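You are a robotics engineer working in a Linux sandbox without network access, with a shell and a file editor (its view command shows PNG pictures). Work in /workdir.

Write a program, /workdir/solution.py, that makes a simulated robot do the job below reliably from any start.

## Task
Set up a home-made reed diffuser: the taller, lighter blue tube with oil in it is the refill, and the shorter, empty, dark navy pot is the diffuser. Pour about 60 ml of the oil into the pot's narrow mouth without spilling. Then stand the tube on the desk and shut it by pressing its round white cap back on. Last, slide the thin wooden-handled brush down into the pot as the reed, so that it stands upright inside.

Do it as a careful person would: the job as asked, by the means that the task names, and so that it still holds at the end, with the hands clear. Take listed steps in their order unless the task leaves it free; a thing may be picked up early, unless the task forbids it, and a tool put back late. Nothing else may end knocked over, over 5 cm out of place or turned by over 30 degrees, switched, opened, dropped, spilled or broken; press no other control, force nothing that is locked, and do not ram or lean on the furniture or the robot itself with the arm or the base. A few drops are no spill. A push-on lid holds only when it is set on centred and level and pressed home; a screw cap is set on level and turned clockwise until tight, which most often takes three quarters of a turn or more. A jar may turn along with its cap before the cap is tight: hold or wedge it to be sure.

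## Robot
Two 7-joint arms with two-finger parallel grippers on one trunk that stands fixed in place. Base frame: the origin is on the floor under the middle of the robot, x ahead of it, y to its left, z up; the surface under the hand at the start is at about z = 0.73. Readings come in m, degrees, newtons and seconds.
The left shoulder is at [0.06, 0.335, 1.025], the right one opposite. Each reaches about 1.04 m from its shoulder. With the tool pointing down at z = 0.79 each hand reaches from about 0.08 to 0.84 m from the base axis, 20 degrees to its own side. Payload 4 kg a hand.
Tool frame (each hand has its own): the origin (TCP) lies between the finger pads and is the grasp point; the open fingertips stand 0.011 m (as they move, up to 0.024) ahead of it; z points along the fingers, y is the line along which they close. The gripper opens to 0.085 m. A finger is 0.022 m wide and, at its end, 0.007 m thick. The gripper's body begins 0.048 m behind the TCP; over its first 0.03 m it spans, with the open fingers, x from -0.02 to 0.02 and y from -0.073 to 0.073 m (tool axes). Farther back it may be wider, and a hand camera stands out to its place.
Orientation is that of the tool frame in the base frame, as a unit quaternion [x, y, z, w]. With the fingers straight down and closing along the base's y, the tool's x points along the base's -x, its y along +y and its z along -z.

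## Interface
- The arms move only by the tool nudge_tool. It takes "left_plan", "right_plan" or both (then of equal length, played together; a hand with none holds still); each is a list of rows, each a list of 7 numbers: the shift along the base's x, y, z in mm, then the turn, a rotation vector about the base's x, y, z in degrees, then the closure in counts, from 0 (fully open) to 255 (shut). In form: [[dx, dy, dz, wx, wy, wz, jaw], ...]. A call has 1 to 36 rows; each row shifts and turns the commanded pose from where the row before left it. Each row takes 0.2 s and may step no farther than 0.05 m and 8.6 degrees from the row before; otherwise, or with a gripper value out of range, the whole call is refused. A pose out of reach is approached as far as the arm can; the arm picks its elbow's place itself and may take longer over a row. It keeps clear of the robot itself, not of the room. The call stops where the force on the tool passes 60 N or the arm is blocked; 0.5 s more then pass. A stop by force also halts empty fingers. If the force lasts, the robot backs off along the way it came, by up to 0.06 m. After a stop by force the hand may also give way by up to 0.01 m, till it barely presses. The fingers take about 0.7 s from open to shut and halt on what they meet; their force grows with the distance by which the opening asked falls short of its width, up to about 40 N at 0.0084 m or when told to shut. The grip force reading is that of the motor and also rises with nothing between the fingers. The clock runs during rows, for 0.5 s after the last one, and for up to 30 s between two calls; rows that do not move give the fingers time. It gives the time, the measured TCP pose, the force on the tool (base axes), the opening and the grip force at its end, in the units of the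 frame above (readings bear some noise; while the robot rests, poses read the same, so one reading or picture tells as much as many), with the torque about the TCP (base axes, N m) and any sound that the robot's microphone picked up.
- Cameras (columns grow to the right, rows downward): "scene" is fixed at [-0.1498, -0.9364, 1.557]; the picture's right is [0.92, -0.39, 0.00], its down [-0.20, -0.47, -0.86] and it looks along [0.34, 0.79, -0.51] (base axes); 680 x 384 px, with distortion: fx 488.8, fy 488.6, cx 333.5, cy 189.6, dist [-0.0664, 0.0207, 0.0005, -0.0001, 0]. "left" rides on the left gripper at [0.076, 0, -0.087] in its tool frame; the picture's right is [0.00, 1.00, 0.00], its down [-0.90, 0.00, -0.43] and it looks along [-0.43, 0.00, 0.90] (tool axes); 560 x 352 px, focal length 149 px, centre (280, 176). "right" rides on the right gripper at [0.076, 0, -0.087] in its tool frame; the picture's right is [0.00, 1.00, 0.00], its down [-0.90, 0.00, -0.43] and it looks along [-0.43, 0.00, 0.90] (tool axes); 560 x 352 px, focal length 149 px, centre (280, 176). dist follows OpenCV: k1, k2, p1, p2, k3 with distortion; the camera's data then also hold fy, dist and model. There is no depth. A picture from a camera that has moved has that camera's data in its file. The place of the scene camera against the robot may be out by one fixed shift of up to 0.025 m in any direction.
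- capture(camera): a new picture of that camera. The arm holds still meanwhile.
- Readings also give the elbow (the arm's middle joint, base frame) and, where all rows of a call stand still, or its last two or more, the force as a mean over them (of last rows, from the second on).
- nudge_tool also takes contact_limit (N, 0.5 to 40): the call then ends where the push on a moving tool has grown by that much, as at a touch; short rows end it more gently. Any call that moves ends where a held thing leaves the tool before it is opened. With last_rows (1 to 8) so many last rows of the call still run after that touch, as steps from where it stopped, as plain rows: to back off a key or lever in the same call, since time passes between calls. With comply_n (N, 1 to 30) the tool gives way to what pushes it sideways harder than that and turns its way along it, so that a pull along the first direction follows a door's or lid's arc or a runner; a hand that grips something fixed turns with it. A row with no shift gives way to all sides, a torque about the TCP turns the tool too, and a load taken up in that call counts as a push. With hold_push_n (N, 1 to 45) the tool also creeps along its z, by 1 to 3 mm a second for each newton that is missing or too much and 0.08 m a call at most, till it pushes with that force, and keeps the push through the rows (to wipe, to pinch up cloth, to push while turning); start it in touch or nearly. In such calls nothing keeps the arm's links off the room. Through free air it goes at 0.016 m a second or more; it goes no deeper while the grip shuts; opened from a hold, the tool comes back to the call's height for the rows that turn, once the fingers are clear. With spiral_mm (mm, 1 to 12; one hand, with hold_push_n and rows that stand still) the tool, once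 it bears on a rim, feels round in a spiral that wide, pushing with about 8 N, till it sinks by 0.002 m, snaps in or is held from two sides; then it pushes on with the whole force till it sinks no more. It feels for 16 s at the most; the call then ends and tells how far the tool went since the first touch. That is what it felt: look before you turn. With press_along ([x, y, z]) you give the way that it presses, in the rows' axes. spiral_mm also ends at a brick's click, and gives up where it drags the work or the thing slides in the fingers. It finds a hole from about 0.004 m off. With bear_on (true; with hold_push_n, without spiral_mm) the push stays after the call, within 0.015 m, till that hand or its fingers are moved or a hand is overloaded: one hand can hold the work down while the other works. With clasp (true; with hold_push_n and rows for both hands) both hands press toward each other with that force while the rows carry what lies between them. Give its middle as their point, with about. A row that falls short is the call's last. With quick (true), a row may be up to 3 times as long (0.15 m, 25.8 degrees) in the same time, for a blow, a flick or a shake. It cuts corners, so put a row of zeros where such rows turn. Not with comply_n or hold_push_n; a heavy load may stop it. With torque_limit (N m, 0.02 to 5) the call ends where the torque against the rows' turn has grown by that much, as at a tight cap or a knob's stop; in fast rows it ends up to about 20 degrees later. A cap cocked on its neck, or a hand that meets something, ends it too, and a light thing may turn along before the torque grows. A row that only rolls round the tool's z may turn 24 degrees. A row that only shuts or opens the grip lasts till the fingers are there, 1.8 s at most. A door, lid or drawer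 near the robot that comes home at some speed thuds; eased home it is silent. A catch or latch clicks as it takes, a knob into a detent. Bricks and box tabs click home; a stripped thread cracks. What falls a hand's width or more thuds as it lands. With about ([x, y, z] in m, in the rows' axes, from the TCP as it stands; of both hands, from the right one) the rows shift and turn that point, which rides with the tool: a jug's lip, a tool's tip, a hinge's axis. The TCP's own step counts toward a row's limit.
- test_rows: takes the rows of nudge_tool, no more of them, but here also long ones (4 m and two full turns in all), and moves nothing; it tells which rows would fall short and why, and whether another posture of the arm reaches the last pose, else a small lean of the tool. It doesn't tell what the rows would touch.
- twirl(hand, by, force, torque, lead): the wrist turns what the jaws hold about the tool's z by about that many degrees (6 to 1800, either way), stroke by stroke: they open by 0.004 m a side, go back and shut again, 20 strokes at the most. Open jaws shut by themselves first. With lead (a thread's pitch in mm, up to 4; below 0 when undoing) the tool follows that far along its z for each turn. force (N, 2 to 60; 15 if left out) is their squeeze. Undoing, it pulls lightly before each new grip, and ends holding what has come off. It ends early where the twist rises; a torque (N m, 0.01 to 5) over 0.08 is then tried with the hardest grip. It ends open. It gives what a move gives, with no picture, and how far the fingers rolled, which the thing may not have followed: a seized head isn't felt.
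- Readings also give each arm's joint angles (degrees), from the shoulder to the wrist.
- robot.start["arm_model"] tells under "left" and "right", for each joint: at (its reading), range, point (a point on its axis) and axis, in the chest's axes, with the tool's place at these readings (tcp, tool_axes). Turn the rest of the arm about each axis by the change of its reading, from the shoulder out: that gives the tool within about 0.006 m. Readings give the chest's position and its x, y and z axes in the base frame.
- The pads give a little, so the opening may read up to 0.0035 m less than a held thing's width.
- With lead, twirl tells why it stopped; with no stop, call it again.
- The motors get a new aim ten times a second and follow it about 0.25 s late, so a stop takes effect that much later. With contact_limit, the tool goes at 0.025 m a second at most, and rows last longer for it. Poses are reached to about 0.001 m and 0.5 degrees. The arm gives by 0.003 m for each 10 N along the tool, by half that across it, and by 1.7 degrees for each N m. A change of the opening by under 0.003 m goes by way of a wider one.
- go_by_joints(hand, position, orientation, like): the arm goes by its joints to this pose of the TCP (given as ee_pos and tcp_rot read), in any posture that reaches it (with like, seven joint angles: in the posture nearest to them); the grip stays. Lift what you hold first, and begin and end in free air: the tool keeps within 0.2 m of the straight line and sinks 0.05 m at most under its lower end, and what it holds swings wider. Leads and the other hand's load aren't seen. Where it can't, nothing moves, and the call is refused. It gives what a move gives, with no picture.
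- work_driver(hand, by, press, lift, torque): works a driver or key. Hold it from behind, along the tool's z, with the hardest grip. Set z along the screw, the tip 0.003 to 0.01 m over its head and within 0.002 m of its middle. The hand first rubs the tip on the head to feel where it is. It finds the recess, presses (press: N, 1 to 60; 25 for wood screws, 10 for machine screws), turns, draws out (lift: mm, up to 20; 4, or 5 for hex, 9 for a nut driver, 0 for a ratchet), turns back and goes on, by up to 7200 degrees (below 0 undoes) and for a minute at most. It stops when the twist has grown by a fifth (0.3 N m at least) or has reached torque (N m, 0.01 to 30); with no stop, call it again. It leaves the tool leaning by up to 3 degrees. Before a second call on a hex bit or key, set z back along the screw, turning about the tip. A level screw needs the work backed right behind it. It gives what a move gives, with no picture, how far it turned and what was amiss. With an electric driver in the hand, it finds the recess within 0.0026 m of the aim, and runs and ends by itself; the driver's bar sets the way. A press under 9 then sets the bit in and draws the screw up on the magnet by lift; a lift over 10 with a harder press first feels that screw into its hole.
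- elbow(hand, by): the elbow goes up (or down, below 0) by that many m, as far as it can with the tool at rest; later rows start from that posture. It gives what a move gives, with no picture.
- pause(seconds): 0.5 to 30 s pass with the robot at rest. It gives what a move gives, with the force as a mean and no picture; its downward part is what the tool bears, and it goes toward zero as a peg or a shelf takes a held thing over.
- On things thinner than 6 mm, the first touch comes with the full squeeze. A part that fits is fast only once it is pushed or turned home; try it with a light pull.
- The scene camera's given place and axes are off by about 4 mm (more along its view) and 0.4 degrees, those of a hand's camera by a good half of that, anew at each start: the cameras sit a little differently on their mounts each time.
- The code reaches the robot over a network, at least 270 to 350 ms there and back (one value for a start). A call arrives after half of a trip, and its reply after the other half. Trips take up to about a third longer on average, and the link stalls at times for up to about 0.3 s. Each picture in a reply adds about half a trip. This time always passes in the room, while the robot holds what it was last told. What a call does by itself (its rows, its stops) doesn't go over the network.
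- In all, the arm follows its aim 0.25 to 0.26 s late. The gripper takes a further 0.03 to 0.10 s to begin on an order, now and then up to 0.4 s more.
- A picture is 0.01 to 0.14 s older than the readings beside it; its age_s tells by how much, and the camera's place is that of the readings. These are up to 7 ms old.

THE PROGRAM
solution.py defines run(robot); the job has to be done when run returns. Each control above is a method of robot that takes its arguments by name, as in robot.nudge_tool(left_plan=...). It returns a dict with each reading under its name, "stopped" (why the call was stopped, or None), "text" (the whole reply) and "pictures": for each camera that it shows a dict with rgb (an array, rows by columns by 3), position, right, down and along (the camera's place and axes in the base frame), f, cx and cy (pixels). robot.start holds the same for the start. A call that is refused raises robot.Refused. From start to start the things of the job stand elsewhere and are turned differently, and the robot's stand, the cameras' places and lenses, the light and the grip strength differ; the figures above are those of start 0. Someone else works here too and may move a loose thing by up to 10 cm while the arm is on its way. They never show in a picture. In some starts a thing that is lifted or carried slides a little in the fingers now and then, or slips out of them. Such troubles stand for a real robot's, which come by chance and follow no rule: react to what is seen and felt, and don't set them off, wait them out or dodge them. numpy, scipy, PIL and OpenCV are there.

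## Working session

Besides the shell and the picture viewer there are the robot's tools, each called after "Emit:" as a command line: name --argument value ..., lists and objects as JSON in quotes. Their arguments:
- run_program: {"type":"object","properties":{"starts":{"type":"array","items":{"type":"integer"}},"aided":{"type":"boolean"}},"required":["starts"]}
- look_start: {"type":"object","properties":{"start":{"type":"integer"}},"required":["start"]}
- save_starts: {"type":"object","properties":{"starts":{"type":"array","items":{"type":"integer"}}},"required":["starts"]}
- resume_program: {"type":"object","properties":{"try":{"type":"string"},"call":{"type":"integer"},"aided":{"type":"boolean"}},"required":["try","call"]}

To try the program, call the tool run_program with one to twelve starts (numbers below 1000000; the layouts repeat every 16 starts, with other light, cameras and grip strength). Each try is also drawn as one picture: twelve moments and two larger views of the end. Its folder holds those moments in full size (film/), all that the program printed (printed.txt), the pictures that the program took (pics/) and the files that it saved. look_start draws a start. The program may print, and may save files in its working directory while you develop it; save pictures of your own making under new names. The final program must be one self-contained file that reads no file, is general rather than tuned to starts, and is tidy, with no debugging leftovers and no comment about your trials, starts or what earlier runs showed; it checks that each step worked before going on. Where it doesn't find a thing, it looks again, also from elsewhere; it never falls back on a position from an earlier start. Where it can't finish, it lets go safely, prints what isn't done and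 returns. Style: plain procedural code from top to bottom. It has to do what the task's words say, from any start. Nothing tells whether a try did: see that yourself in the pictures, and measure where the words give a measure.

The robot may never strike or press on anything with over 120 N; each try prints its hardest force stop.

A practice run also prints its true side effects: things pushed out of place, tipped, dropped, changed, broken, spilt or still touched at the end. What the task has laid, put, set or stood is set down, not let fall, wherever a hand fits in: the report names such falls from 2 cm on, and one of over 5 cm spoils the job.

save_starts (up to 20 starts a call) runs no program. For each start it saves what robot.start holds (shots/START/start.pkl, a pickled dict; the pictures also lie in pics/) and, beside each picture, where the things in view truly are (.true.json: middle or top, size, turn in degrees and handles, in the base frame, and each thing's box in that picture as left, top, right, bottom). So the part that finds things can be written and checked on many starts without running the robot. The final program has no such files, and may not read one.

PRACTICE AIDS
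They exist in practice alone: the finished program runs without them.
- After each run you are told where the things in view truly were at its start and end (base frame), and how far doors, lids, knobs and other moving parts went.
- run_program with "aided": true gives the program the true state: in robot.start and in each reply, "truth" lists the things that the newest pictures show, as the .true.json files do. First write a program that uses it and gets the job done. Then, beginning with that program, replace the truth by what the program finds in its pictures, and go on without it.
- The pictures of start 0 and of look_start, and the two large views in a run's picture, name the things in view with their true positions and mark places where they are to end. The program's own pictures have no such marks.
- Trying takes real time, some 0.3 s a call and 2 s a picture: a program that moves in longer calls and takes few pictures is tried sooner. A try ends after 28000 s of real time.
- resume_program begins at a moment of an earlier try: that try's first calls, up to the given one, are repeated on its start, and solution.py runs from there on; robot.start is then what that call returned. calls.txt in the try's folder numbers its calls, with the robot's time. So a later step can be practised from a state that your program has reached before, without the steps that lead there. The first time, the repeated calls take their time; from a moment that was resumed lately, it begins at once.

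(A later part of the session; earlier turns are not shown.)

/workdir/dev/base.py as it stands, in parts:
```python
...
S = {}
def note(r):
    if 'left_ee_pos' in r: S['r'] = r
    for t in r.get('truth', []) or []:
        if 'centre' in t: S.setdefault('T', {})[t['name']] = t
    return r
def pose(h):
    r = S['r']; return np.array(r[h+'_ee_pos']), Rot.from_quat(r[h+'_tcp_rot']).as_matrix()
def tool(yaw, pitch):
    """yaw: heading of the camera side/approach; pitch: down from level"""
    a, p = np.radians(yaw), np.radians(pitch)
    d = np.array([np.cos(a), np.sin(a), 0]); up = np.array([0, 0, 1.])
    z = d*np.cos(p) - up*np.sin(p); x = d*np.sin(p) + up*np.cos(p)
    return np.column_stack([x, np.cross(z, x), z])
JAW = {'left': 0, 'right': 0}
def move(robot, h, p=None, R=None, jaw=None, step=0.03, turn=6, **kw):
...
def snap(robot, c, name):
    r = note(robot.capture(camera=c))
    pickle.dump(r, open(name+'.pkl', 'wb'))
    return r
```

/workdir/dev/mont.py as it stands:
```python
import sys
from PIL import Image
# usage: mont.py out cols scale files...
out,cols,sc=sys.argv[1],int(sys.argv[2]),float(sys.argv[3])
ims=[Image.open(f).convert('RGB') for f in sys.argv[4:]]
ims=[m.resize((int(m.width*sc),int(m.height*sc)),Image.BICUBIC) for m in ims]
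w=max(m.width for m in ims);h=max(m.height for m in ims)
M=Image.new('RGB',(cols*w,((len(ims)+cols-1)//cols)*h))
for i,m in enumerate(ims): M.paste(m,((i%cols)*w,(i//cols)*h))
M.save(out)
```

View /workdir/dev/v.png

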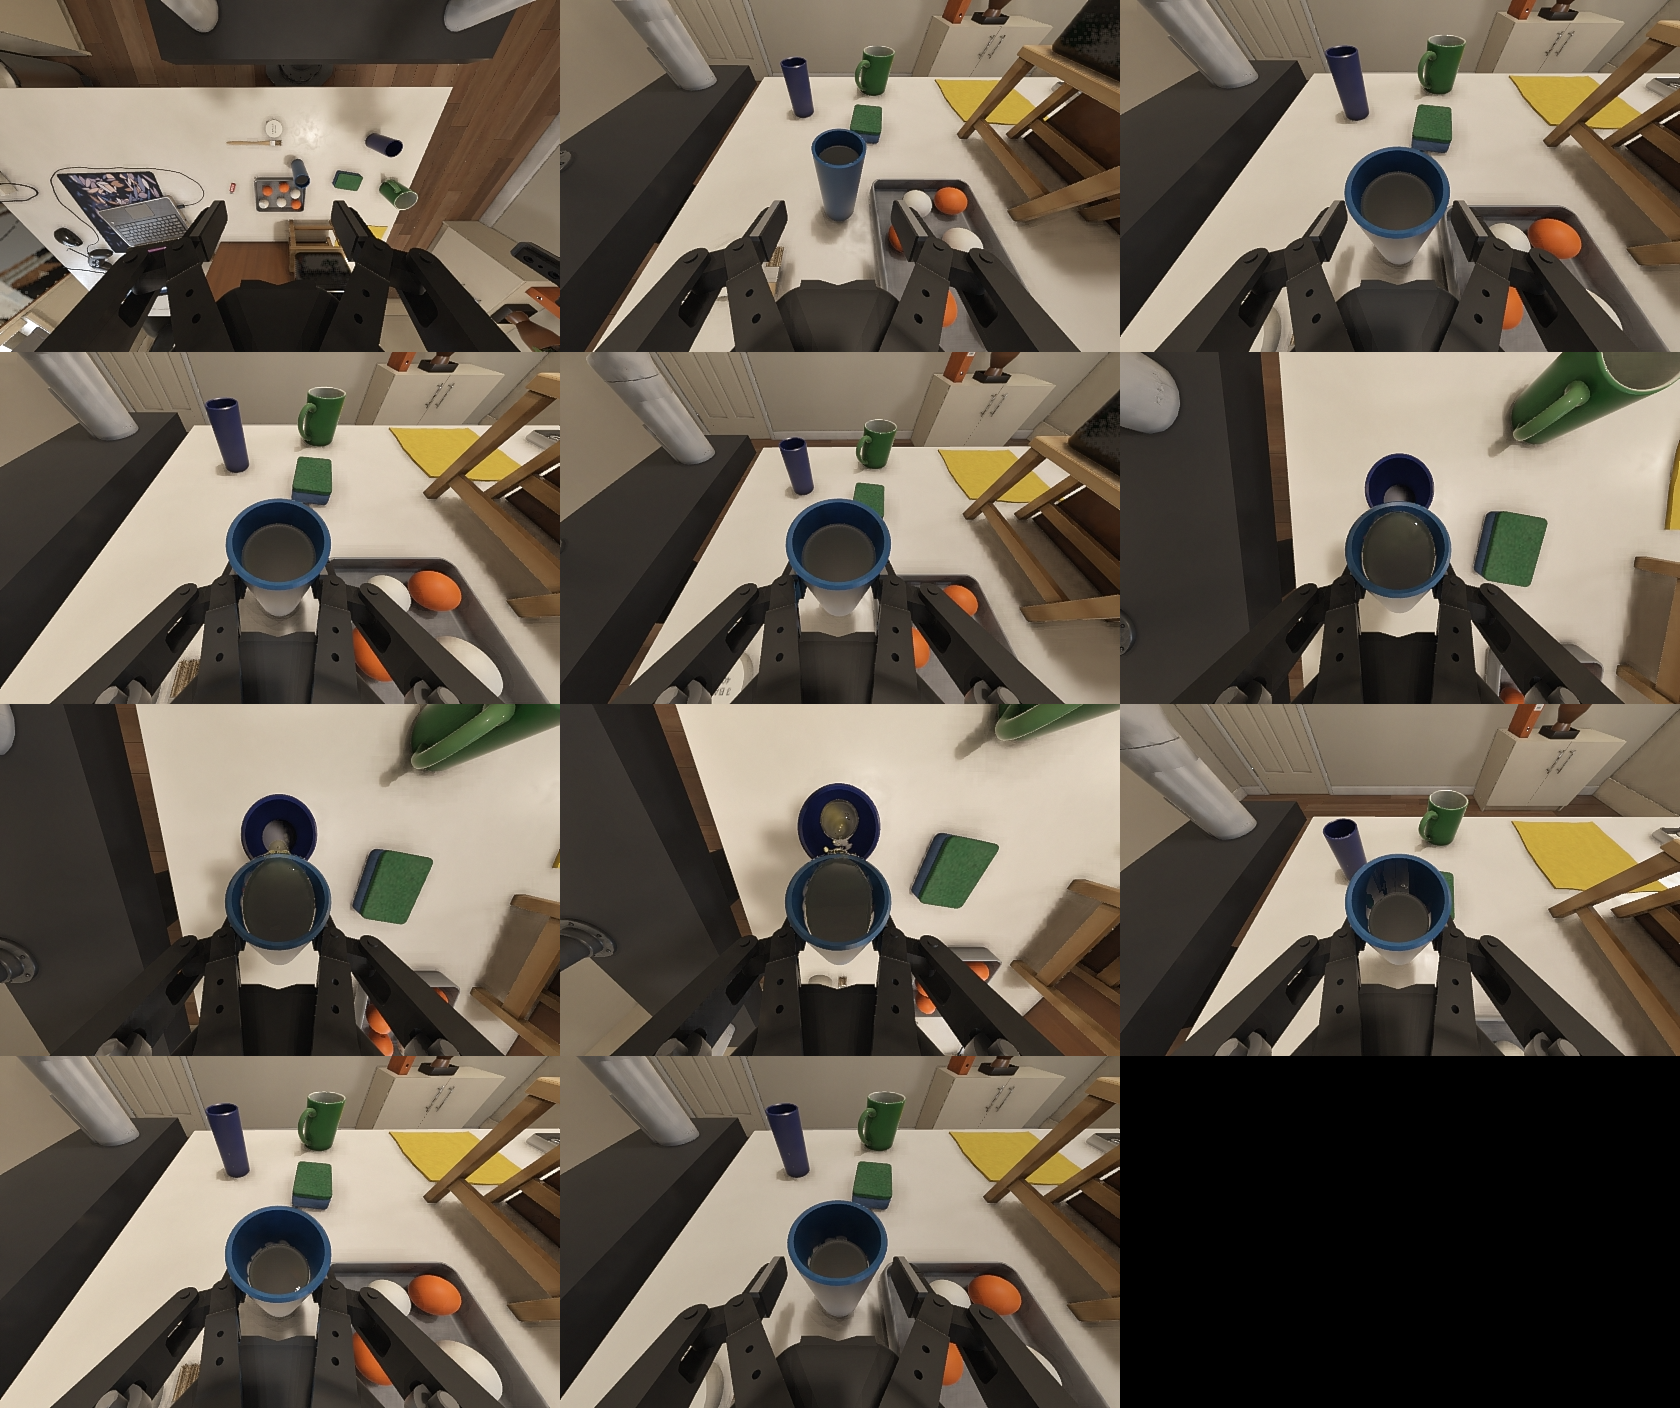

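View /workdir/runs/004_start3/film.png

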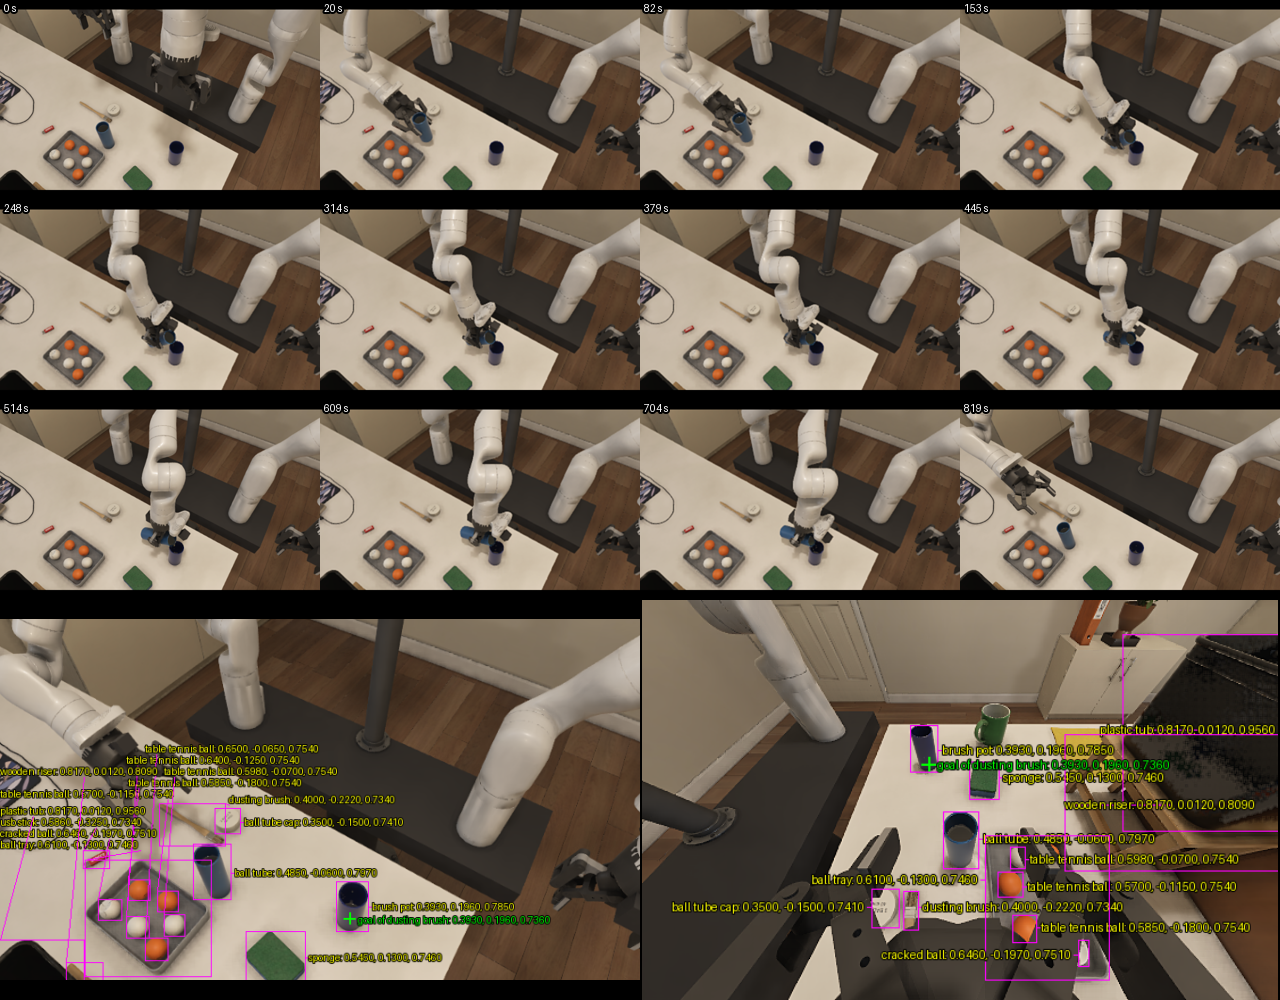

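```bash
cd /workdir; cat > dev/g1.py <<'E'
import pickle,numpy as np,cv2
def load(run,n): 
    r=pickle.load(open(f'runs/{run}/{n}.pkl','rb')); return list(r['pictures'].values())[0], {t['name']:t for t in r.get('truth',[]) if 'centre' in t}
if __name__=='__main__':
    ims=[]
    for n in ['lift','p40','p50','p60','after','set']:
        p,T=load('004_start3',n); print(n,T['ball tube'])
        ims.append(cv2.resize(p['rgb'][70:270,210:350],None,fx=4,fy=4,interpolation=cv2.INTER_CUBIC))
    M=np.vstack([np.hstack(ims[:3]),np.hstack(ims[3:])])
    M=(255*(M/255.)**0.7).astype(np.uint8)
    cv2.imwrite('dev/v.png',cv2.resize(M[...,::-1],None,fx=0.8,fy=0.8,interpolation=cv2.INTER_AREA))
E
python3 dev/g1.py
```

```text
lift {'name': 'ball tube', 'centre': [0.484, -0.063, 0.857], 'size': [0.049, 0.049, 0.135], 'yaw': -47.0, 'tilt': 0, 'foot_top_z': [0.789, 0.925]}
p40 {'name': 'ball tube', 'centre': [0.393, 0.125, 0.832], 'size': [0.049, 0.049, 0.135], 'yaw': -43.0, 'tilt': 38, 'foot_top_z': [0.757, 0.906]}
p50 {'name': 'ball tube', 'centre': [0.393, 0.121, 0.834], 'size': [0.049, 0.049, 0.135], 'yaw': -39.0, 'tilt': 47, 'foot_top_z': [0.764, 0.905]}
p60 {'name': 'ball tube', 'centre': [0.393, 0.117, 0.841], 'size': [0.049, 0.049, 0.135], 'yaw': -33.0, 'tilt': 57, 'foot_top_z': [0.776, 0.907]}
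after {'name': 'ball tube', 'centre': [0.485, 0.038, 0.856], 'size': [0.049, 0.049, 0.135], 'yaw': -50.0, 'tilt': 3, 'foot_top_z': [0.787, 0.925]}
set {'name': 'ball tube', 'centre': [0.485, -0.063, 0.798], 'size': [0.049, 0.049, 0.135], 'yaw': -50.0, 'tilt': 3, 'foot_top_z': [0.73, 0.867]}
```

View /workdir/dev/v.png

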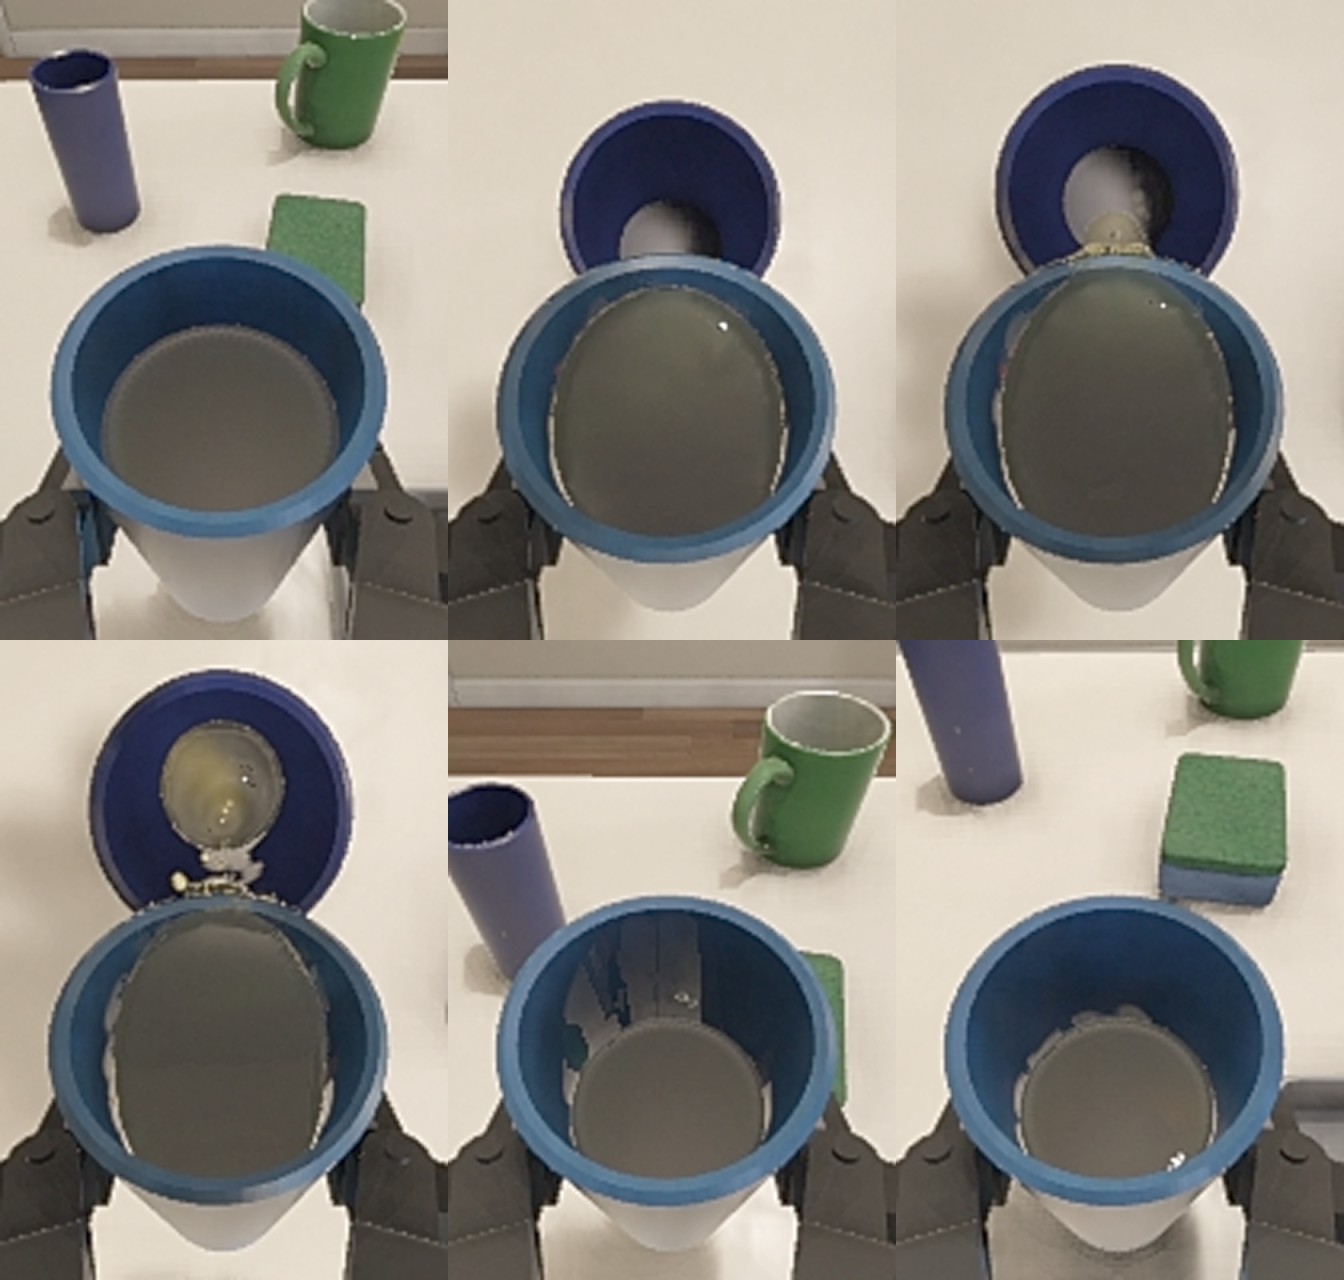

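```bash
cd /workdir
cat > dev/e3.py <<'E'
def extra(r): print('     ', [l for l in r['text'].split('\n') if not l.startswith(('left', 'right_e', 'right_t', 'right_j', 'right j', 'right_w', 'chest', 'time'))])
def run(robot):
    note(robot.start)
    T = S['T']
    tube = np.array(T['ball tube']['centre']); pot = np.array(T['brush pot']['centre'])
    move(robot, 'left', [0.35, 0.5, 1.05], step=0.05)
    R = tool(90, 30); g = np.array([tube[0], tube[1], 0.815])
    move(robot, 'right', g - 0.10*R[:, 2] + [0, 0, 0.12], R, turn=8)
    move(robot, 'right', g - 0.07*R[:, 2], R)
    move(robot, 'right', g, R, step=0.015); move(robot, 'right', g, R)
    r = move(robot, 'right', jaw=255); snap(robot, 'right', 'grip')
    move(robot, 'right', g + [0, 0, 0.06], R, step=0.01)
    d = np.array([0, 1., 0])
    lip = R.T @ (np.array([0, 0, 0.05]) + 0.0245*d)
    def at(th):
        Rt = Rot.from_rotvec(np.cross([0, 0, 1], d)*np.radians(th)).as_matrix() @ R
        h = min(0.05, 0.006 + 0.021/np.tan(np.radians(max(th, 5))))
        L = np.array([pot[0], pot[1], 0.84 + h]) - 0.005*d
        return L - Rt @ lip, Rt
    p, Rt = at(25)
    move(robot, 'right', p - 0.05*d + [0, 0, 0.02], Rt, step=0.015, turn=2)
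    move(robot, 'right', p, Rt, step=0.01)
    for th, rate in ((40, 2), (56, 2), (64, 1), (71, 0.7)):
        p, Rt = at(th)
        r = move(robot, 'right', p, Rt, turn=rate); extra(r)
        snap(robot, 'right', 'p%d' % th); print(T['ball tube'])
    for k in range(3):
        note(robot.pause(seconds=1.5)); snap(robot, 'right', 'h%d' % k); print(T['ball tube'])
    for th in (55, 40, 25):
        p, Rt = at(th); move(robot, 'right', p, Rt, turn=4)
    move(robot, 'right', g + [0, 0.1, 0.06], R, step=0.015, turn=3); snap(robot, 'right', 'after')
    move(robot, 'right', g + [0, 0, 0.01], R, step=0.015)
    r = move(robot, 'right', g - [0, 0, 0.005], R, step=0.002, contact_limit=3)
    snap(robot, 'right', 'set')
    move(robot, 'right', jaw=0)
    move(robot, 'right', g - 0.07*R[:, 2], R, step=0.015)
    move(robot, 'right', g - 0.07*R[:, 2] + [0, 0, 0.12], R)
    D = tool(90, 90)
    move(robot, 'right', [pot[0], pot[1]-0.076, 0.93], D); move(robot, 'right', [pot[0], pot[1]-0.076, 0.85], D); snap(robot, 'right', 'pot')
    move(robot, 'right', [pot[0], pot[1]-0.076, 0.93], D)
    cap = np.array(T['ball tube cap']['centre']); D = tool(135, 90)
    move(robot, 'right', [cap[0], cap[1], 0.93], D)
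    move(robot, 'right', [cap[0], cap[1], 0.79], D); snap(robot, 'right', 'cap0'); cap = np.array(T['ball tube cap']['centre'])
    move(robot, 'right', [cap[0], cap[1], 0.755], D, step=0.01); move(robot, 'right', [cap[0], cap[1], 0.755], D)
    move(robot, 'right', jaw=255); snap(robot, 'right', 'cap1')
    move(robot, 'right', [cap[0], cap[1], 0.92], D)
    tube = np.array(T['ball tube']['centre'])
    move(robot, 'right', [tube[0], tube[1], 0.92], D); snap(robot, 'right', 'cap2')
    move(robot, 'right', [tube[0], tube[1], 0.895], D, step=0.008); move(robot, 'right', [tube[0], tube[1], 0.895], D); snap(robot, 'right', 'cap3'); print(T['ball tube'], T['ball tube cap'])
    for lim in (4, 10, 15):
        r = move(robot, 'right', [tube[0], tube[1], 0.86], D, step=0.001, contact_limit=lim); extra(r); print(r['right_ee_pos'])
    snap(robot, 'right', 'cap4'); print(T['ball tube'], T['ball tube cap'])
E
cat dev/base.py dev/e3.py > solution.py
```

```text
(no output)
```

Emit:
run_program --starts '[3]' --aided true

```text
start 3: the program ran to its end; ended at 100 s after 56 calls; force stops 0; side effects: spilled 96 ml or g; spilled 11 ml, which were soaked up; ball tube cap is still touched; something was spilt; picture: runs/005_start3/film.png
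truly, at the start (base frame, m): ball tube middle [0.485, -0.064, 0.797], turned -47.0 degrees; brush pot middle [0.393, 0.196, 0.785], turned 116.0 degrees; dusting brush middle [0.4, -0.222, 0.734], turned -180.0 degrees; brush pot top [0.393, 0.196, 0.736], turned 116.0 degrees; sponge middle [0.545, 0.13, 0.746]; ball tube cap middle [0.35, -0.15, 0.741], turned 180.0 degrees; mug middle [0.57, 0.3, 0.777], turned -140.0 degrees
truly, at the end (base frame, m): ball tube middle [0.488, 0.007, 0.798], turned -51.0 degrees; brush pot middle [0.393, 0.196, 0.785], turned 116.0 degrees; dusting brush middle [0.4, -0.222, 0.734], turned -180.0 degrees; brush pot top [0.393, 0.196, 0.736], turned 116.0 degrees; ball tube cap middle [0.489, 0.008, 0.868], turned -179.0 degrees; table tennis ball middle [0.598, -0.07, 0.754], turned -112.0 degrees; sponge middle [0.545, 0.13, 0.746]; table tennis ball middle [0.57, -0.115, 0.754], turned -15.0 degrees; table tennis ball middle [0.65, -0.065, 0.754], turned 151.0 degrees; ball tray middle [0.61, -0.13, 0.746], turned 180.0 degrees; table tennis ball middle [0.64, -0.125, 0.754], turned 82.0 degrees; table tennis ball middle [0.585, -0.18, 0.754], turned 179.0 degrees; cracked ball middle [0.646, -0.197, 0.751], turned -83.0 degrees; wooden riser middle [0.817, 0.012, 0.809], turned 180.0 degrees; plastic tub middle [0.817, 0.012, 0.956], turned 180.0 degrees; mug middle [0.57, 0.3, 0.777], turned -140.0 degrees
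 F [-0.2, -0.9, 0.1] []
move right t 90.1 err mm [ 0.1  0.  -0.2] deg 0.18 q [46.4, 39.7, 14.7, 78.6, -10.4, 63.1, 104.8] w 0.0548 F [0.5, 0.3, -0.3] []
{'name': 'ball tube', 'centre': [0.488, 0.008, 0.797], 'size': [0.049, 0.049, 0.135], 'yaw': -51.0, 'tilt': 0, 'foot_top_z': [0.73, 0.865]} {'name': 'ball tube cap', 'centre': [0.489, 0.007, 0.875], 'size': [0.056, 0.056, 0.022], 'yaw': -179.0, 'tilt': 1, 'foot_top_z': [0.863, 0.887]}
STOP stopped in row 10 (right hand): the force on the tool changed by as much as was asked; the commanded pose now lies on the row's line, as far along as the tool got
move right t 93.6 err mm [ 0.9 -0.4 29.4] deg 0.08 q [46.2, 40.0, 14.4, 78.9, -10.3, 62.4, 104.9] w 0.0548 F [-0.8, 0.4, 0.7] []
      ['right_ft_torque: [0.0, 0.0, 0.02]', 'right_grip_width: 0.0548', 'right_grip_force: 39.9', "stopped in row 10 (right hand): the force on the tool changed by as much as was asked; the commanded pose now lies on the row's line, as far along as the tool got"]
[0.4889, 0.0076, 0.8894]
STOP stopped in row 8 (right hand): the force on the tool changed by as much as was asked; the commanded pose now lies on the row's line, as far along as the tool got
move right t 96.2 err mm [ 1.1 -0.1 29.2] deg 0.33 q [46.1, 39.8, 14.1, 79.4, -10.2, 61.7, 104.8] w 0.0548 F [-0.4, 0.1, 1.3] []
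      ['right_ft_torque: [0.02, 0.0, -0.01]', 'right_grip_width: 0.0548', 'right_grip_force: 40.2', "stopped in row 8 (right hand): the force on the tool changed by as much as was asked; the commanded pose now lies on the row's line, as far along as the tool got"]
[0.4891, 0.0079, 0.8892]
STOP stopped in row 12 (right hand): the force on the tool changed by as much as was asked; the commanded pose now lies on the row's line, as far along as the tool got
move right t 99.6 err mm [ 0.1  0.  28.3] deg 0.42 q [46.0, 39.8, 13.8, 79.6, -10.0, 61.4, 104.6] w 0.0548 F [0.0, -0.5, 0.4] []
      ['right_ft_torque: [-0.02, -0.04, 0.04]', 'right_grip_width: 0.0548', 'right_grip_force: 39.3', 'heard: snap', "stopped in row 12 (right hand): the force on the tool changed by as much as was asked; the commanded pose now lies on the row's line, as far along as the tool got"]
[0.4881, 0.008, 0.8883]
{'name': 'ball tube', 'centre': [0.488, 0.007, 0.798], 'size': [0.049, 0.049, 0.135], 'yaw': -51.0, 'tilt': 0, 'foot_top_z': [0.73, 0.865]} {'name': 'ball tube cap', 'centre': [0.489, 0.008, 0.868], 'size': [0.056, 0.056, 0.022], 'yaw': -179.0, 'tilt': 1, 'foot_top_z': [0.857, 0.88]}
```

```bash
cd /workdir; sed -e "s/'size': [^]]*\], //g; s/'name': //g" runs/005_start3/printed.txt | cut -c1-150 | head -44; python3 dev/mont.py dev/v.png 4 0.8 $(ls runs/005_start3/pics/0[0-9][0-9]_right.png | tail -n +2)
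```

```text
move left t 4.4 err mm [0.6 0.3 1.9] deg 0.41 q [-92.6, 29.8, -93.1, 99.1, 29.7, 83.4, 175.5] w 0.0855 F [0.3, -0.8, 0.1] []
move right t 8.1 err mm [-0.3  0.4 -0.7] deg 0.26 q [-4.4, 33.1, 10.7, 106.6, -64.5, 79.7, 141.3] w 0.0854 F [-0.2, -0.6, -0.1] []
move right t 10.0 err mm [ 0.7  0.9 -0.4] deg 0.13 q [-3.1, 49.4, 7.7, 110.3, -74.1, 70.0, 159.2] w 0.0854 F [0.1, -1.1, -0.2] []
move right t 12.0 err mm [-0.3 -0.4 -0.4] deg 0.21 q [2.2, 53.8, 3.7, 110.7, -82.2, 63.8, 162.6] w 0.0854 F [0.0, -0.1, -0.3] []
move right t 13.1 err mm [-0.5 -0.7  1. ] deg 0.58 q [1.7, 54.0, 3.4, 110.8, -82.4, 64.2, 163.3] w 0.0854 F [-0.7, -0.5, 0.4] []
move right t 15.2 err mm [0.1 0.1 0.2] deg 0.09 q [1.7, 54.0, 3.4, 110.8, -82.4, 64.3, 163.2] w 0.0484 F [0.3, -0.1, 1.4] []
move right t 18.4 err mm [0.3 0.3 0.4] deg 0.32 q [3.3, 45.4, 5.1, 111.2, -78.4, 65.8, 154.2] w 0.048 F [-0.1, -0.1, -2.9] []
move right t 22.0 err mm [ 0.4 -0.8  0.7] deg 0.45 q [40.5, 32.4, 5.6, 111.0, -68.8, 33.1, 112.2] w 0.048 F [-0.3, -0.9, -1.8] []
move right t 24.2 err mm [0.7 0.  2.6] deg 0.68 q [46.9, 37.2, 6.9, 104.8, -68.1, 31.2, 106.1] w 0.048 F [0.6, 0.1, 2.4] []
move right t 26.6 err mm [-1.  -0.3 -2.1] deg 0.45 q [61.3, 39.9, 22.1, 95.3, -45.7, 41.0, 77.8] w 0.048 F [-0.6, 0.4, -2.0] []
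      ['right_ft_torque: [0.08, 0.01, -0.01]', 'right_grip_width: 0.048', 'right_grip_force: 39.2']
{'ball tube', 'centre': [0.392, 0.09, 0.799], 'yaw': -39.0, 'tilt': 49, 'foot_top_z': [0.729, 0.869]}
move right t 29.9 err mm [-0.5  0.6  0.2] deg 0.32 q [70.7, 46.3, 32.5, 79.4, -29.9, 59.8, 57.8] w 0.048 F [-0.6, 0.9, -2.1] []
      ['right_ft_torque: [0.12, 0.02, -0.02]', 'right_grip_width: 0.048', 'right_grip_force: 38.7']
{'ball tube', 'centre': [0.393, 0.075, 0.821], 'yaw': -27.0, 'tilt': 66, 'foot_top_z': [0.762, 0.88]}
move right t 33.0 err mm [0.6 0.5 0.2] deg 0.33 q [72.7, 50.9, 36.0, 70.2, -26.3, 70.5, 52.8] w 0.048 F [0.3, 0.1, -1.8] []
      ['right_ft_torque: [0.08, 0.01, 0.01]', 'right_grip_width: 0.048', 'right_grip_force: 39.1']
{'ball tube', 'centre': [0.394, 0.071, 0.833], 'yaw': -19.0, 'tilt': 74, 'foot_top_z': [0.782, 0.885]}
move right t 36.4 err mm [-0.2  0.3  0.7] deg 0.19 q [73.5, 55.0, 37.3, 61.7, -22.6, 79.5, 48.6] w 0.048 F [-1.6, -0.9, -1.4] []
      ['right_ft_torque: [0.09, -0.02, -0.01]', 'right_grip_width: 0.048', 'right_grip_force: 38.7']
{'ball tube', 'centre': [0.394, 0.068, 0.846], 'yaw': -11.0, 'tilt': 81, 'foot_top_z': [0.801, 0.89]}
{'ball tube', 'centre': [0.394, 0.068, 0.846], 'yaw': -11.0, 'tilt': 81, 'foot_top_z': [0.801, 0.89]}
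{'ball tube', 'centre': [0.394, 0.068, 0.846], 'yaw': -11.0, 'tilt': 81, 'foot_top_z': [0.801, 0.89]}
{'ball tube', 'centre': [0.393, 0.068, 0.846], 'yaw': -11.0, 'tilt': 81, 'foot_top_z': [0.801, 0.89]}
move right t 47.8 err mm [-0.2 -0.1  0.4] deg 0.35 q [70.0, 45.6, 31.7, 80.9, -30.7, 58.1, 59.4] w 0.048 F [-0.1, 0.4, -0.8] []
move right t 49.6 err mm [ 0.4 -0.1  0. ] deg 0.15 q [61.7, 39.8, 22.6, 94.7, -44.9, 41.6, 77.1] w 0.048 F [0.6, -0.4, -0.2] []
move right t 51.3 err mm [ 0.2 -0.5  2.1] deg 0.46 q [45.1, 37.2, 4.5, 104.9, -67.1, 29.9, 105.4] w 0.048 F [0.9, -0.8, 3.1] []
move right t 54.2 err mm [-0.6 -0.5 -2.9] deg 0.33 q [10.3, 46.9, -3.6, 109.1, -87.1, 55.5, 151.8] w 0.048 F [0.5, 0.1, -1.0] []
move right t 57.4 err mm [ 3.7 -0.9 14. ] deg 1.9 q [-1.2, 51.9, -0.1, 109.9, -79.3, 63.5, 160.2] w 0.048 F [-0.5, -4.6, 25.6] []
STOP stopped in row 3 (right hand): the force on the tool changed by as much as was asked; the commanded pose now lies on the row's line, as far along
move right t 58.8 err mm [ 3.8 -0.3 28.9] deg 1.78 q [-1.3, 51.8, -0.4, 110.1, -79.4, 63.1, 160.4] w 0.048 F [-0.6, -0.9, 0.5] []
move right t 61.0 err mm [-0.1 -0.2  0.1] deg 0.19 q [-1.3, 51.8, -0.4, 110.1, -79.4, 63.1, 160.5] w 0.085 F [0.4, 0.2, 1.0] []
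move right t 62.9 err mm [ 1.2  0.  -0.6] deg 0.27 q [-6.5, 49.3, 2.9, 110.0, -72.0, 66.7, 157.8] w 0.085 F [-0.1, -0.2, -0.5] []
move right t 64.7 err mm [-1.8  0.   1.2] deg 0.37 q [-5.2, 34.0, 4.8, 108.1, -65.7, 74.2, 141.4] w 0.085 F [-0.2, 0.4, 0.4] []
move right t 67.8 err mm [ 1.6 -0.4 -1. ] deg 0.4 q [65.5, 40.2, 23.0, 72.2, -15.3, 70.5, 47.4] w 0.085 F [0.1, -0.3, 0.8] []
move right t 69.4 err mm [-0.1 -0.7  1.1] deg 0.34 q [64.5, 44.8, 20.4, 78.6, -16.5, 59.4, 49.1] w 0.085 F [0.4, -0.5, -0.6] []
move right t 71.5 err mm [-0.6 -0.7  0.4] deg 0.41 q [65.5, 39.8, 22.8, 72.6, -15.2, 70.3, 47.8] w 0.085 F [-0.4, -0.6, -0.4] []
move right t 74.4 err mm [-0.8  3.4 -0.1] deg 0.45 q [43.9, 13.1, 14.5, 115.6, -4.6, 51.8, 107.9] w 0.085 F [-0.6, 0.2, -0.3] []
move right t 76.3 err mm [ 1.6 -3.2  0.1] deg 0.75 q [39.5, 30.8, 10.9, 125.5, -12.1, 25.2, 115.6] w 0.085 F [0.4, -0.2, -0.2] []
move right t 78.5 err mm [-0.2  0.8 -0.8] deg 0.14 q [36.7, 36.2, 6.8, 126.8, -13.8, 17.6, 117.2] w 0.085 F [1.1, 0.1, 0.2] []
move right t 79.6 err mm [-0.3  0.8 -0.4] deg 0.24 q [36.6, 36.1, 6.8, 126.9, -13.8, 17.6, 117.2] w 0.085 F [0.1, 0.8, -0.4] []
move right t 81.6 err mm [ 0.3 -0.5  0. ] deg 0.0 q [36.5, 36.1, 6.7, 126.9, -13.8, 17.6, 117.2] w 0.056 F [-0.7, 0.1, -0.3] []
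move right t 84.3 err mm [ 0.2 -0.3  0.7] deg 0.29 q [43.7, 13.8, 14.9, 116.8, -4.8, 49.8, 109.0] w 0.056 F [0.4, -0.5, 0.2] []
move right t 86.8 err mm [0.1 0.8 1. ] deg 0.41 q [46.9, 38.2, 15.5, 76.1, -10.3, 67.1, 104.1] w 0.0548 F [0.5, -0.3, -0.1] []
```

View /workdir/dev/v.png

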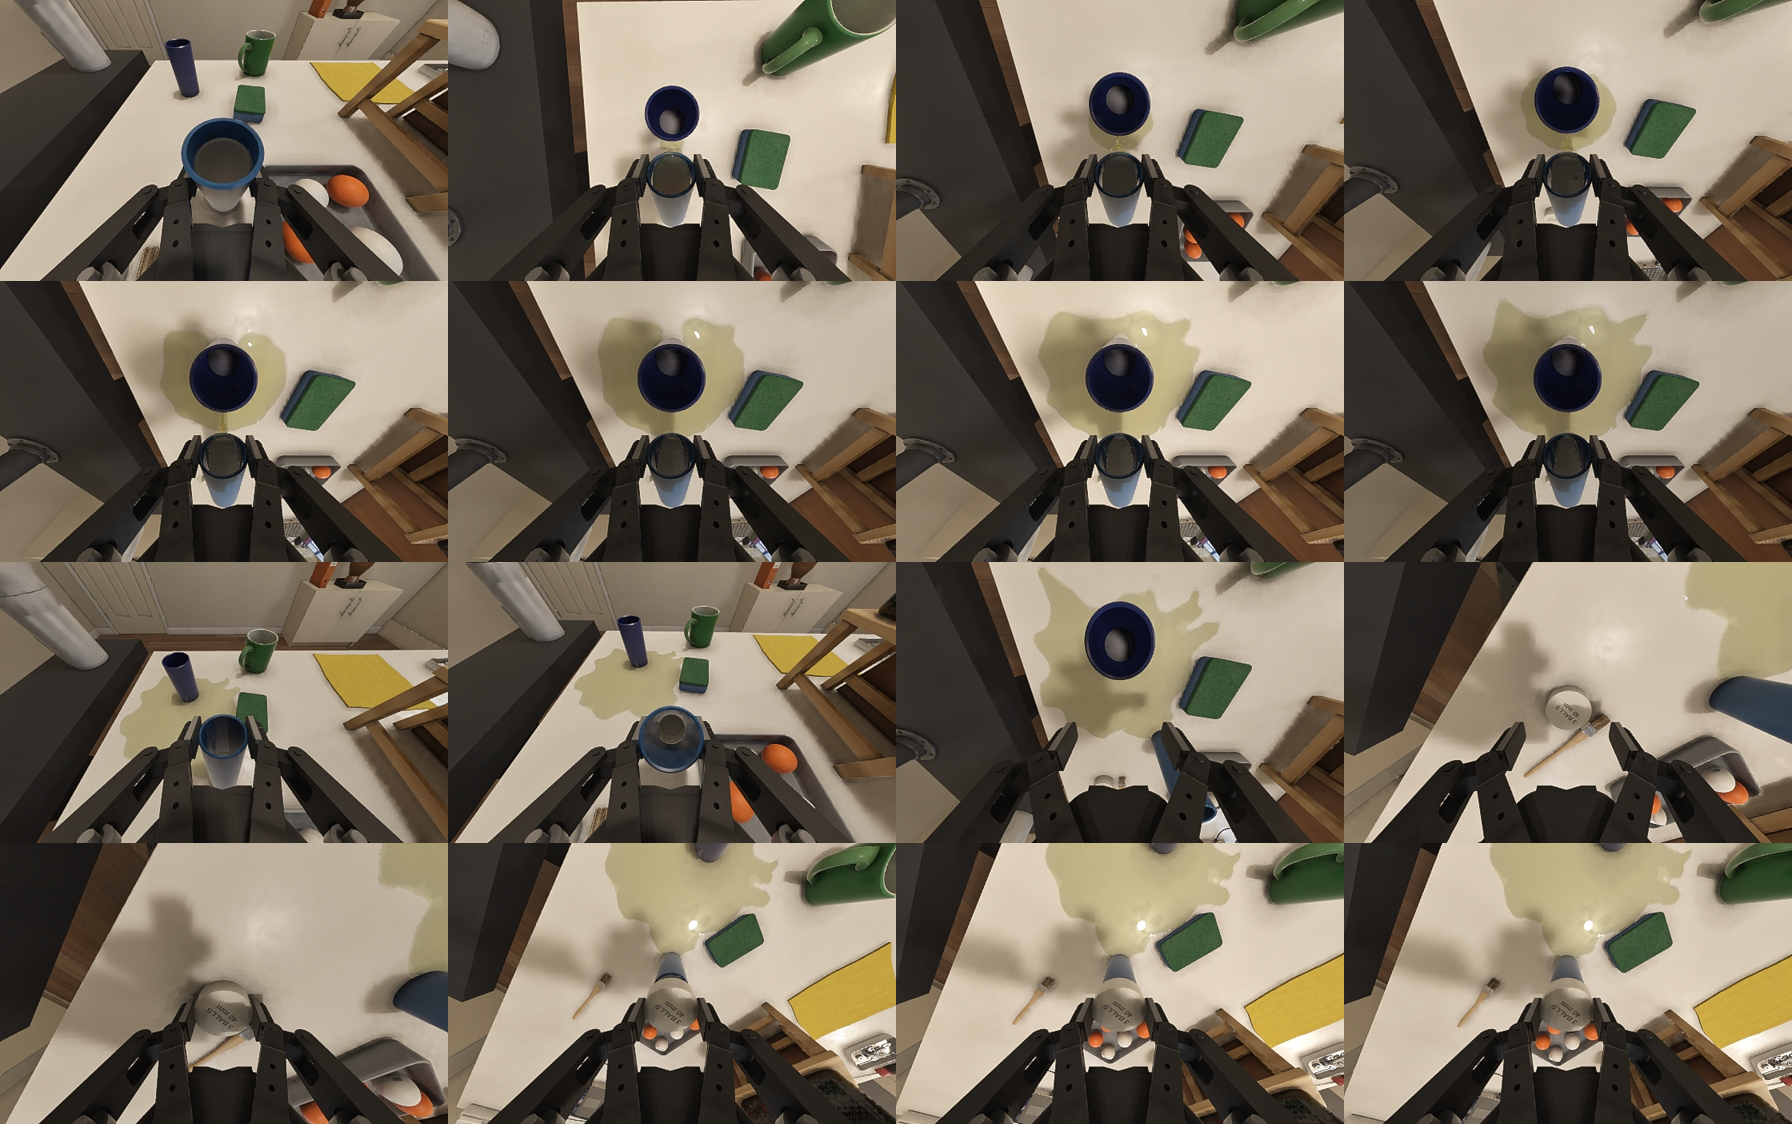

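```bash
cd /workdir; ls runs/005_start3/film; head -14 runs/005_start3/calls.txt | tr '\n' ';'; cat > dev/e4.py <<'E'
def run(robot):
    note(robot.start)
    JAW['right'] = 255
    r = robot.start
    print(r['time_s'], r.get('right_ee_pos'), r.get('right_grip_width'), r.get('right_grip_force'), [l for l in r['text'].split('\n') if not l.startswith(('left', 'right', 'chest', 'time'))])
    snap(robot, 'right', 'x'); print(S['T']['ball tube'])
E
cat dev/base.py dev/e4.py > solution.py
```

```text
00_0s.png
01_13s.png
02_18s.png
03_30s.png
04_42s.png
05_48s.png
06_59s.png
07_65s.png
08_76s.png
09_87s.png
10_94s.png
11_100s.png
1 4.4 s nudge_tool;2 8.1 s nudge_tool;3 10.0 s nudge_tool;4 12.0 s nudge_tool;5 13.1 s nudge_tool;6 15.2 s nudge_tool;7 15.6 s capture;8 18.4 s nudge_tool;9 22.0 s nudge_tool;10 24.2 s nudge_tool;11 26.6 s nudge_tool;12 27.0 s capture;13 29.9 s nudge_tool;14 30.3 s capture;
```

Emit:
resume_program --try "005_start3" --call 8 --aided true

```text
start 3: the program ran to its end; ended at 19 s after 1 calls; force stops 0; side effects: ball tube is still touched; picture: runs/006_start3/film.png
truly, at the start (base frame, m): ball tube middle [0.485, -0.064, 0.797], turned -47.0 degrees; brush pot middle [0.393, 0.196, 0.785], turned 116.0 degrees; dusting brush middle [0.4, -0.222, 0.734], turned -180.0 degrees; brush pot top [0.393, 0.196, 0.736], turned 116.0 degrees; sponge middle [0.545, 0.13, 0.746]; ball tube cap middle [0.35, -0.15, 0.741], turned 180.0 degrees; mug middle [0.57, 0.3, 0.777], turned -140.0 degrees
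truly, at the end (base frame, m): ball tube middle [0.487, -0.061, 0.805], turned -53.0 degrees; brush pot middle [0.393, 0.196, 0.785], turned 116.0 degrees; dusting brush middle [0.4, -0.222, 0.734], turned -180.0 degrees; brush pot top [0.393, 0.196, 0.736], turned 116.0 degrees; table tennis ball middle [0.57, -0.115, 0.754], turned -15.0 degrees; table tennis ball middle [0.598, -0.07, 0.754], turned -112.0 degrees; table tennis ball middle [0.585, -0.18, 0.754], turned 179.0 degrees; ball tray middle [0.61, -0.13, 0.746], turned 180.0 degrees; table tennis ball middle [0.65, -0.065, 0.754], turned 151.0 degrees; table tennis ball middle [0.64, -0.125, 0.754], turned 82.0 degrees; ball tube cap middle [0.35, -0.15, 0.741], turned 180.0 degrees; sponge middle [0.545, 0.13, 0.746]; cracked ball middle [0.646, -0.197, 0.751], turned -83.0 degrees; usb stick middle [0.586, -0.325, 0.734], turned -110.0 degrees; wooden riser middle [0.817, 0.012, 0.809], turned 180.0 degrees; plastic tub middle [0.817, 0.012, 0.956], turned 180.0 degrees
18.4 [0.4853, -0.0635, 0.8755] 0.0482 39.4 []
{'name': 'ball tube', 'centre': [0.487, -0.061, 0.805], 'size': [0.049, 0.049, 0.135], 'yaw': -53.0, 'tilt': 1, 'foot_top_z': [0.737, 0.874]}
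```

Emit:
resume_program --try "005_start3" --call 9 --aided true

```text
start 3: the program ran to its end; ended at 23 s after 1 calls; force stops 0; side effects: ball tube is still touched; picture: runs/007_start3/film.png
truly, at the start (base frame, m): ball tube middle [0.485, -0.064, 0.797], turned -47.0 degrees; brush pot middle [0.393, 0.196, 0.785], turned 116.0 degrees; dusting brush middle [0.4, -0.222, 0.734], turned -180.0 degrees; brush pot top [0.393, 0.196, 0.736], turned 116.0 degrees; sponge middle [0.545, 0.13, 0.746]; ball tube cap middle [0.35, -0.15, 0.741], turned 180.0 degrees; mug middle [0.57, 0.3, 0.777], turned -140.0 degrees
truly, at the end (base frame, m): ball tube middle [0.394, 0.07, 0.811], turned -50.0 degrees; brush pot middle [0.393, 0.196, 0.785], turned 116.0 degrees; dusting brush middle [0.4, -0.222, 0.734], turned -180.0 degrees; brush pot top [0.393, 0.196, 0.736], turned 116.0 degrees; sponge middle [0.545, 0.13, 0.746]; ball tube cap middle [0.35, -0.15, 0.741], turned 180.0 degrees; table tennis ball middle [0.598, -0.07, 0.754], turned -112.0 degrees; mug middle [0.57, 0.3, 0.777], turned -140.0 degrees; table tennis ball middle [0.57, -0.115, 0.754], turned -15.0 degrees; table tennis ball middle [0.65, -0.065, 0.754], turned 151.0 degrees; ball tray middle [0.61, -0.13, 0.746], turned 180.0 degrees; table tennis ball middle [0.64, -0.125, 0.754], turned 82.0 degrees; table tennis ball middle [0.585, -0.18, 0.754], turned 179.0 degrees; cracked ball middle [0.646, -0.197, 0.751], turned -83.0 degrees; wooden riser middle [0.817, 0.012, 0.809], turned 180.0 degrees; plastic tub middle [0.817, 0.012, 0.956], turned 180.0 degrees
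22.0 [0.3934, 0.0969, 0.8758] 0.0482 39.4 []
{'name': 'ball tube', 'centre': [0.394, 0.071, 0.811], 'size': [0.049, 0.049, 0.135], 'yaw': -50.0, 'tilt': 24, 'foot_top_z': [0.736, 0.887]}
```

```bash
cd /workdir
cat > dev/e5.py <<'E'
def extra(r): print('     ', r['right_ee_pos'], [l[:150] for l in r['text'].split('\n') if not l.startswith(('left', 'right_e', 'right_t', 'right_j', 'right j', 'right_w', 'right_g', 'chest', 'time', 'stopped in'))], [k for k in r if not k.startswith(('left','right','chest'))])
def tr(n): t = S['T'][n]; print('   TRUE', n, t['centre'], t['yaw'], t['tilt'], t['foot_top_z'])
def run(robot):
    note(robot.start)
    T = S['T']
    tube = np.array(T['ball tube']['centre']); pot = np.array(T['brush pot']['centre'])
    move(robot, 'left', [0.35, 0.5, 1.05], step=0.05)
    cap = np.array(T['ball tube cap']['centre']); D = tool(135, 90)
    move(robot, 'right', [cap[0], cap[1], 0.93], D)
    move(robot, 'right', [cap[0], cap[1], 0.79], D); snap(robot, 'right', 'cap0'); cap = np.array(T['ball tube cap']['centre'])
    move(robot, 'right', [cap[0], cap[1], 0.755], D, step=0.01); move(robot, 'right', [cap[0], cap[1], 0.755], D)
    move(robot, 'right', jaw=255); snap(robot, 'right', 'cap1')
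    move(robot, 'right', [cap[0], cap[1], 0.92], D)
    tube = np.array(T['ball tube']['centre'])
    move(robot, 'right', [tube[0], tube[1], 0.92], D)
    for k, off in enumerate((0.005, 0.003, 0.002, 0.0)):
        x, y = tube[0] + off, tube[1]
        move(robot, 'right', [x, y, 0.902], D, step=0.008); move(robot, 'right', [x, y, 0.902], D)
        r = move(robot, 'right', [x, y, 0.867], D, step=0.001, contact_limit=4); extra(r)
        snap(robot, 'right', 'cap3%d' % k); tr('ball tube'); tr('ball tube cap')
    for n in (10, 20, 35):
        r = note(robot.nudge_tool(right_plan=[[0, 0, 0, 0, 0, 0, 255]]*10, hold_push_n=n)); extra(r); print(r['right_wrist_force'])
        snap(robot, 'right', 'cap4%d' % n); tr('ball tube'); tr('ball tube cap')
    p = pose('right')[0]
    move(robot, 'right', p + [0, 0, 0.02], D, step=0.003); r = note(robot.pause(seconds=1)); extra(r); snap(robot, 'right', 'cap5'); tr('ball tube'); tr('ball tube cap')
    r = move(robot, 'right', p - [0, 0, 0.01], D, step=0.001, contact_limit=4); extra(r)
    move(robot, 'right', jaw=0)
    move(robot, 'right', p + [0, 0, 0.08], D); snap(robot, 'right', 'cap6')
    br = np.array(T['dusting brush']['centre']); D = tool(90, 90); g = br + [0, 0.04, 0]; g[2] = 0.756
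    move(robot, 'right', g + [0, 0, 0.2], D)
    move(robot, 'right', g + [0, 0, 0.04], D, jaw=140); snap(robot, 'right', 'b0')
    r = move(robot, 'right', g - [0, 0, 0.01], D, step=0.002, contact_limit=4); extra(r)
    g[2] = pose('right')[0][2] + 0.0035
    move(robot, 'right', g, D)
    r = move(robot, 'right', jaw=255); extra(r); snap(robot, 'right', 'b1'); tr('dusting brush')
    move(robot, 'right', g + [0, 0, 0.2], D); snap(robot, 'right', 'b2'); tr('dusting brush')
    H = tool(90, 0)
    move(robot, 'right', [pot[0], pot[1]-0.1, 1.0], H); snap(robot, 'right', 'b3'); tr('dusting brush')
    move(robot, 'right', [pot[0], pot[1]-0.02, 1.0], H); snap(robot, 'right', 'b4'); tr('dusting brush')
    move(robot, 'right', [pot[0], pot[1]-0.02, 0.90], H, step=0.005, contact_limit=4); snap(robot, 'right', 'b5'); tr('dusting brush')
    r = move(robot, 'right', [pot[0], pot[1]-0.02, 0.86], H, step=0.002, contact_limit=3); extra(r); snap(robot, 'right', 'b6'); tr('dusting brush')
    move(robot, 'right', jaw=80)
    move(robot, 'right', pose('right')[0] - [0, 0.08, 0], H); snap(robot, 'right', 'b7'); tr('dusting brush')
E
cat dev/base.py dev/e5.py > solution.py
```

```text
(no output)
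```

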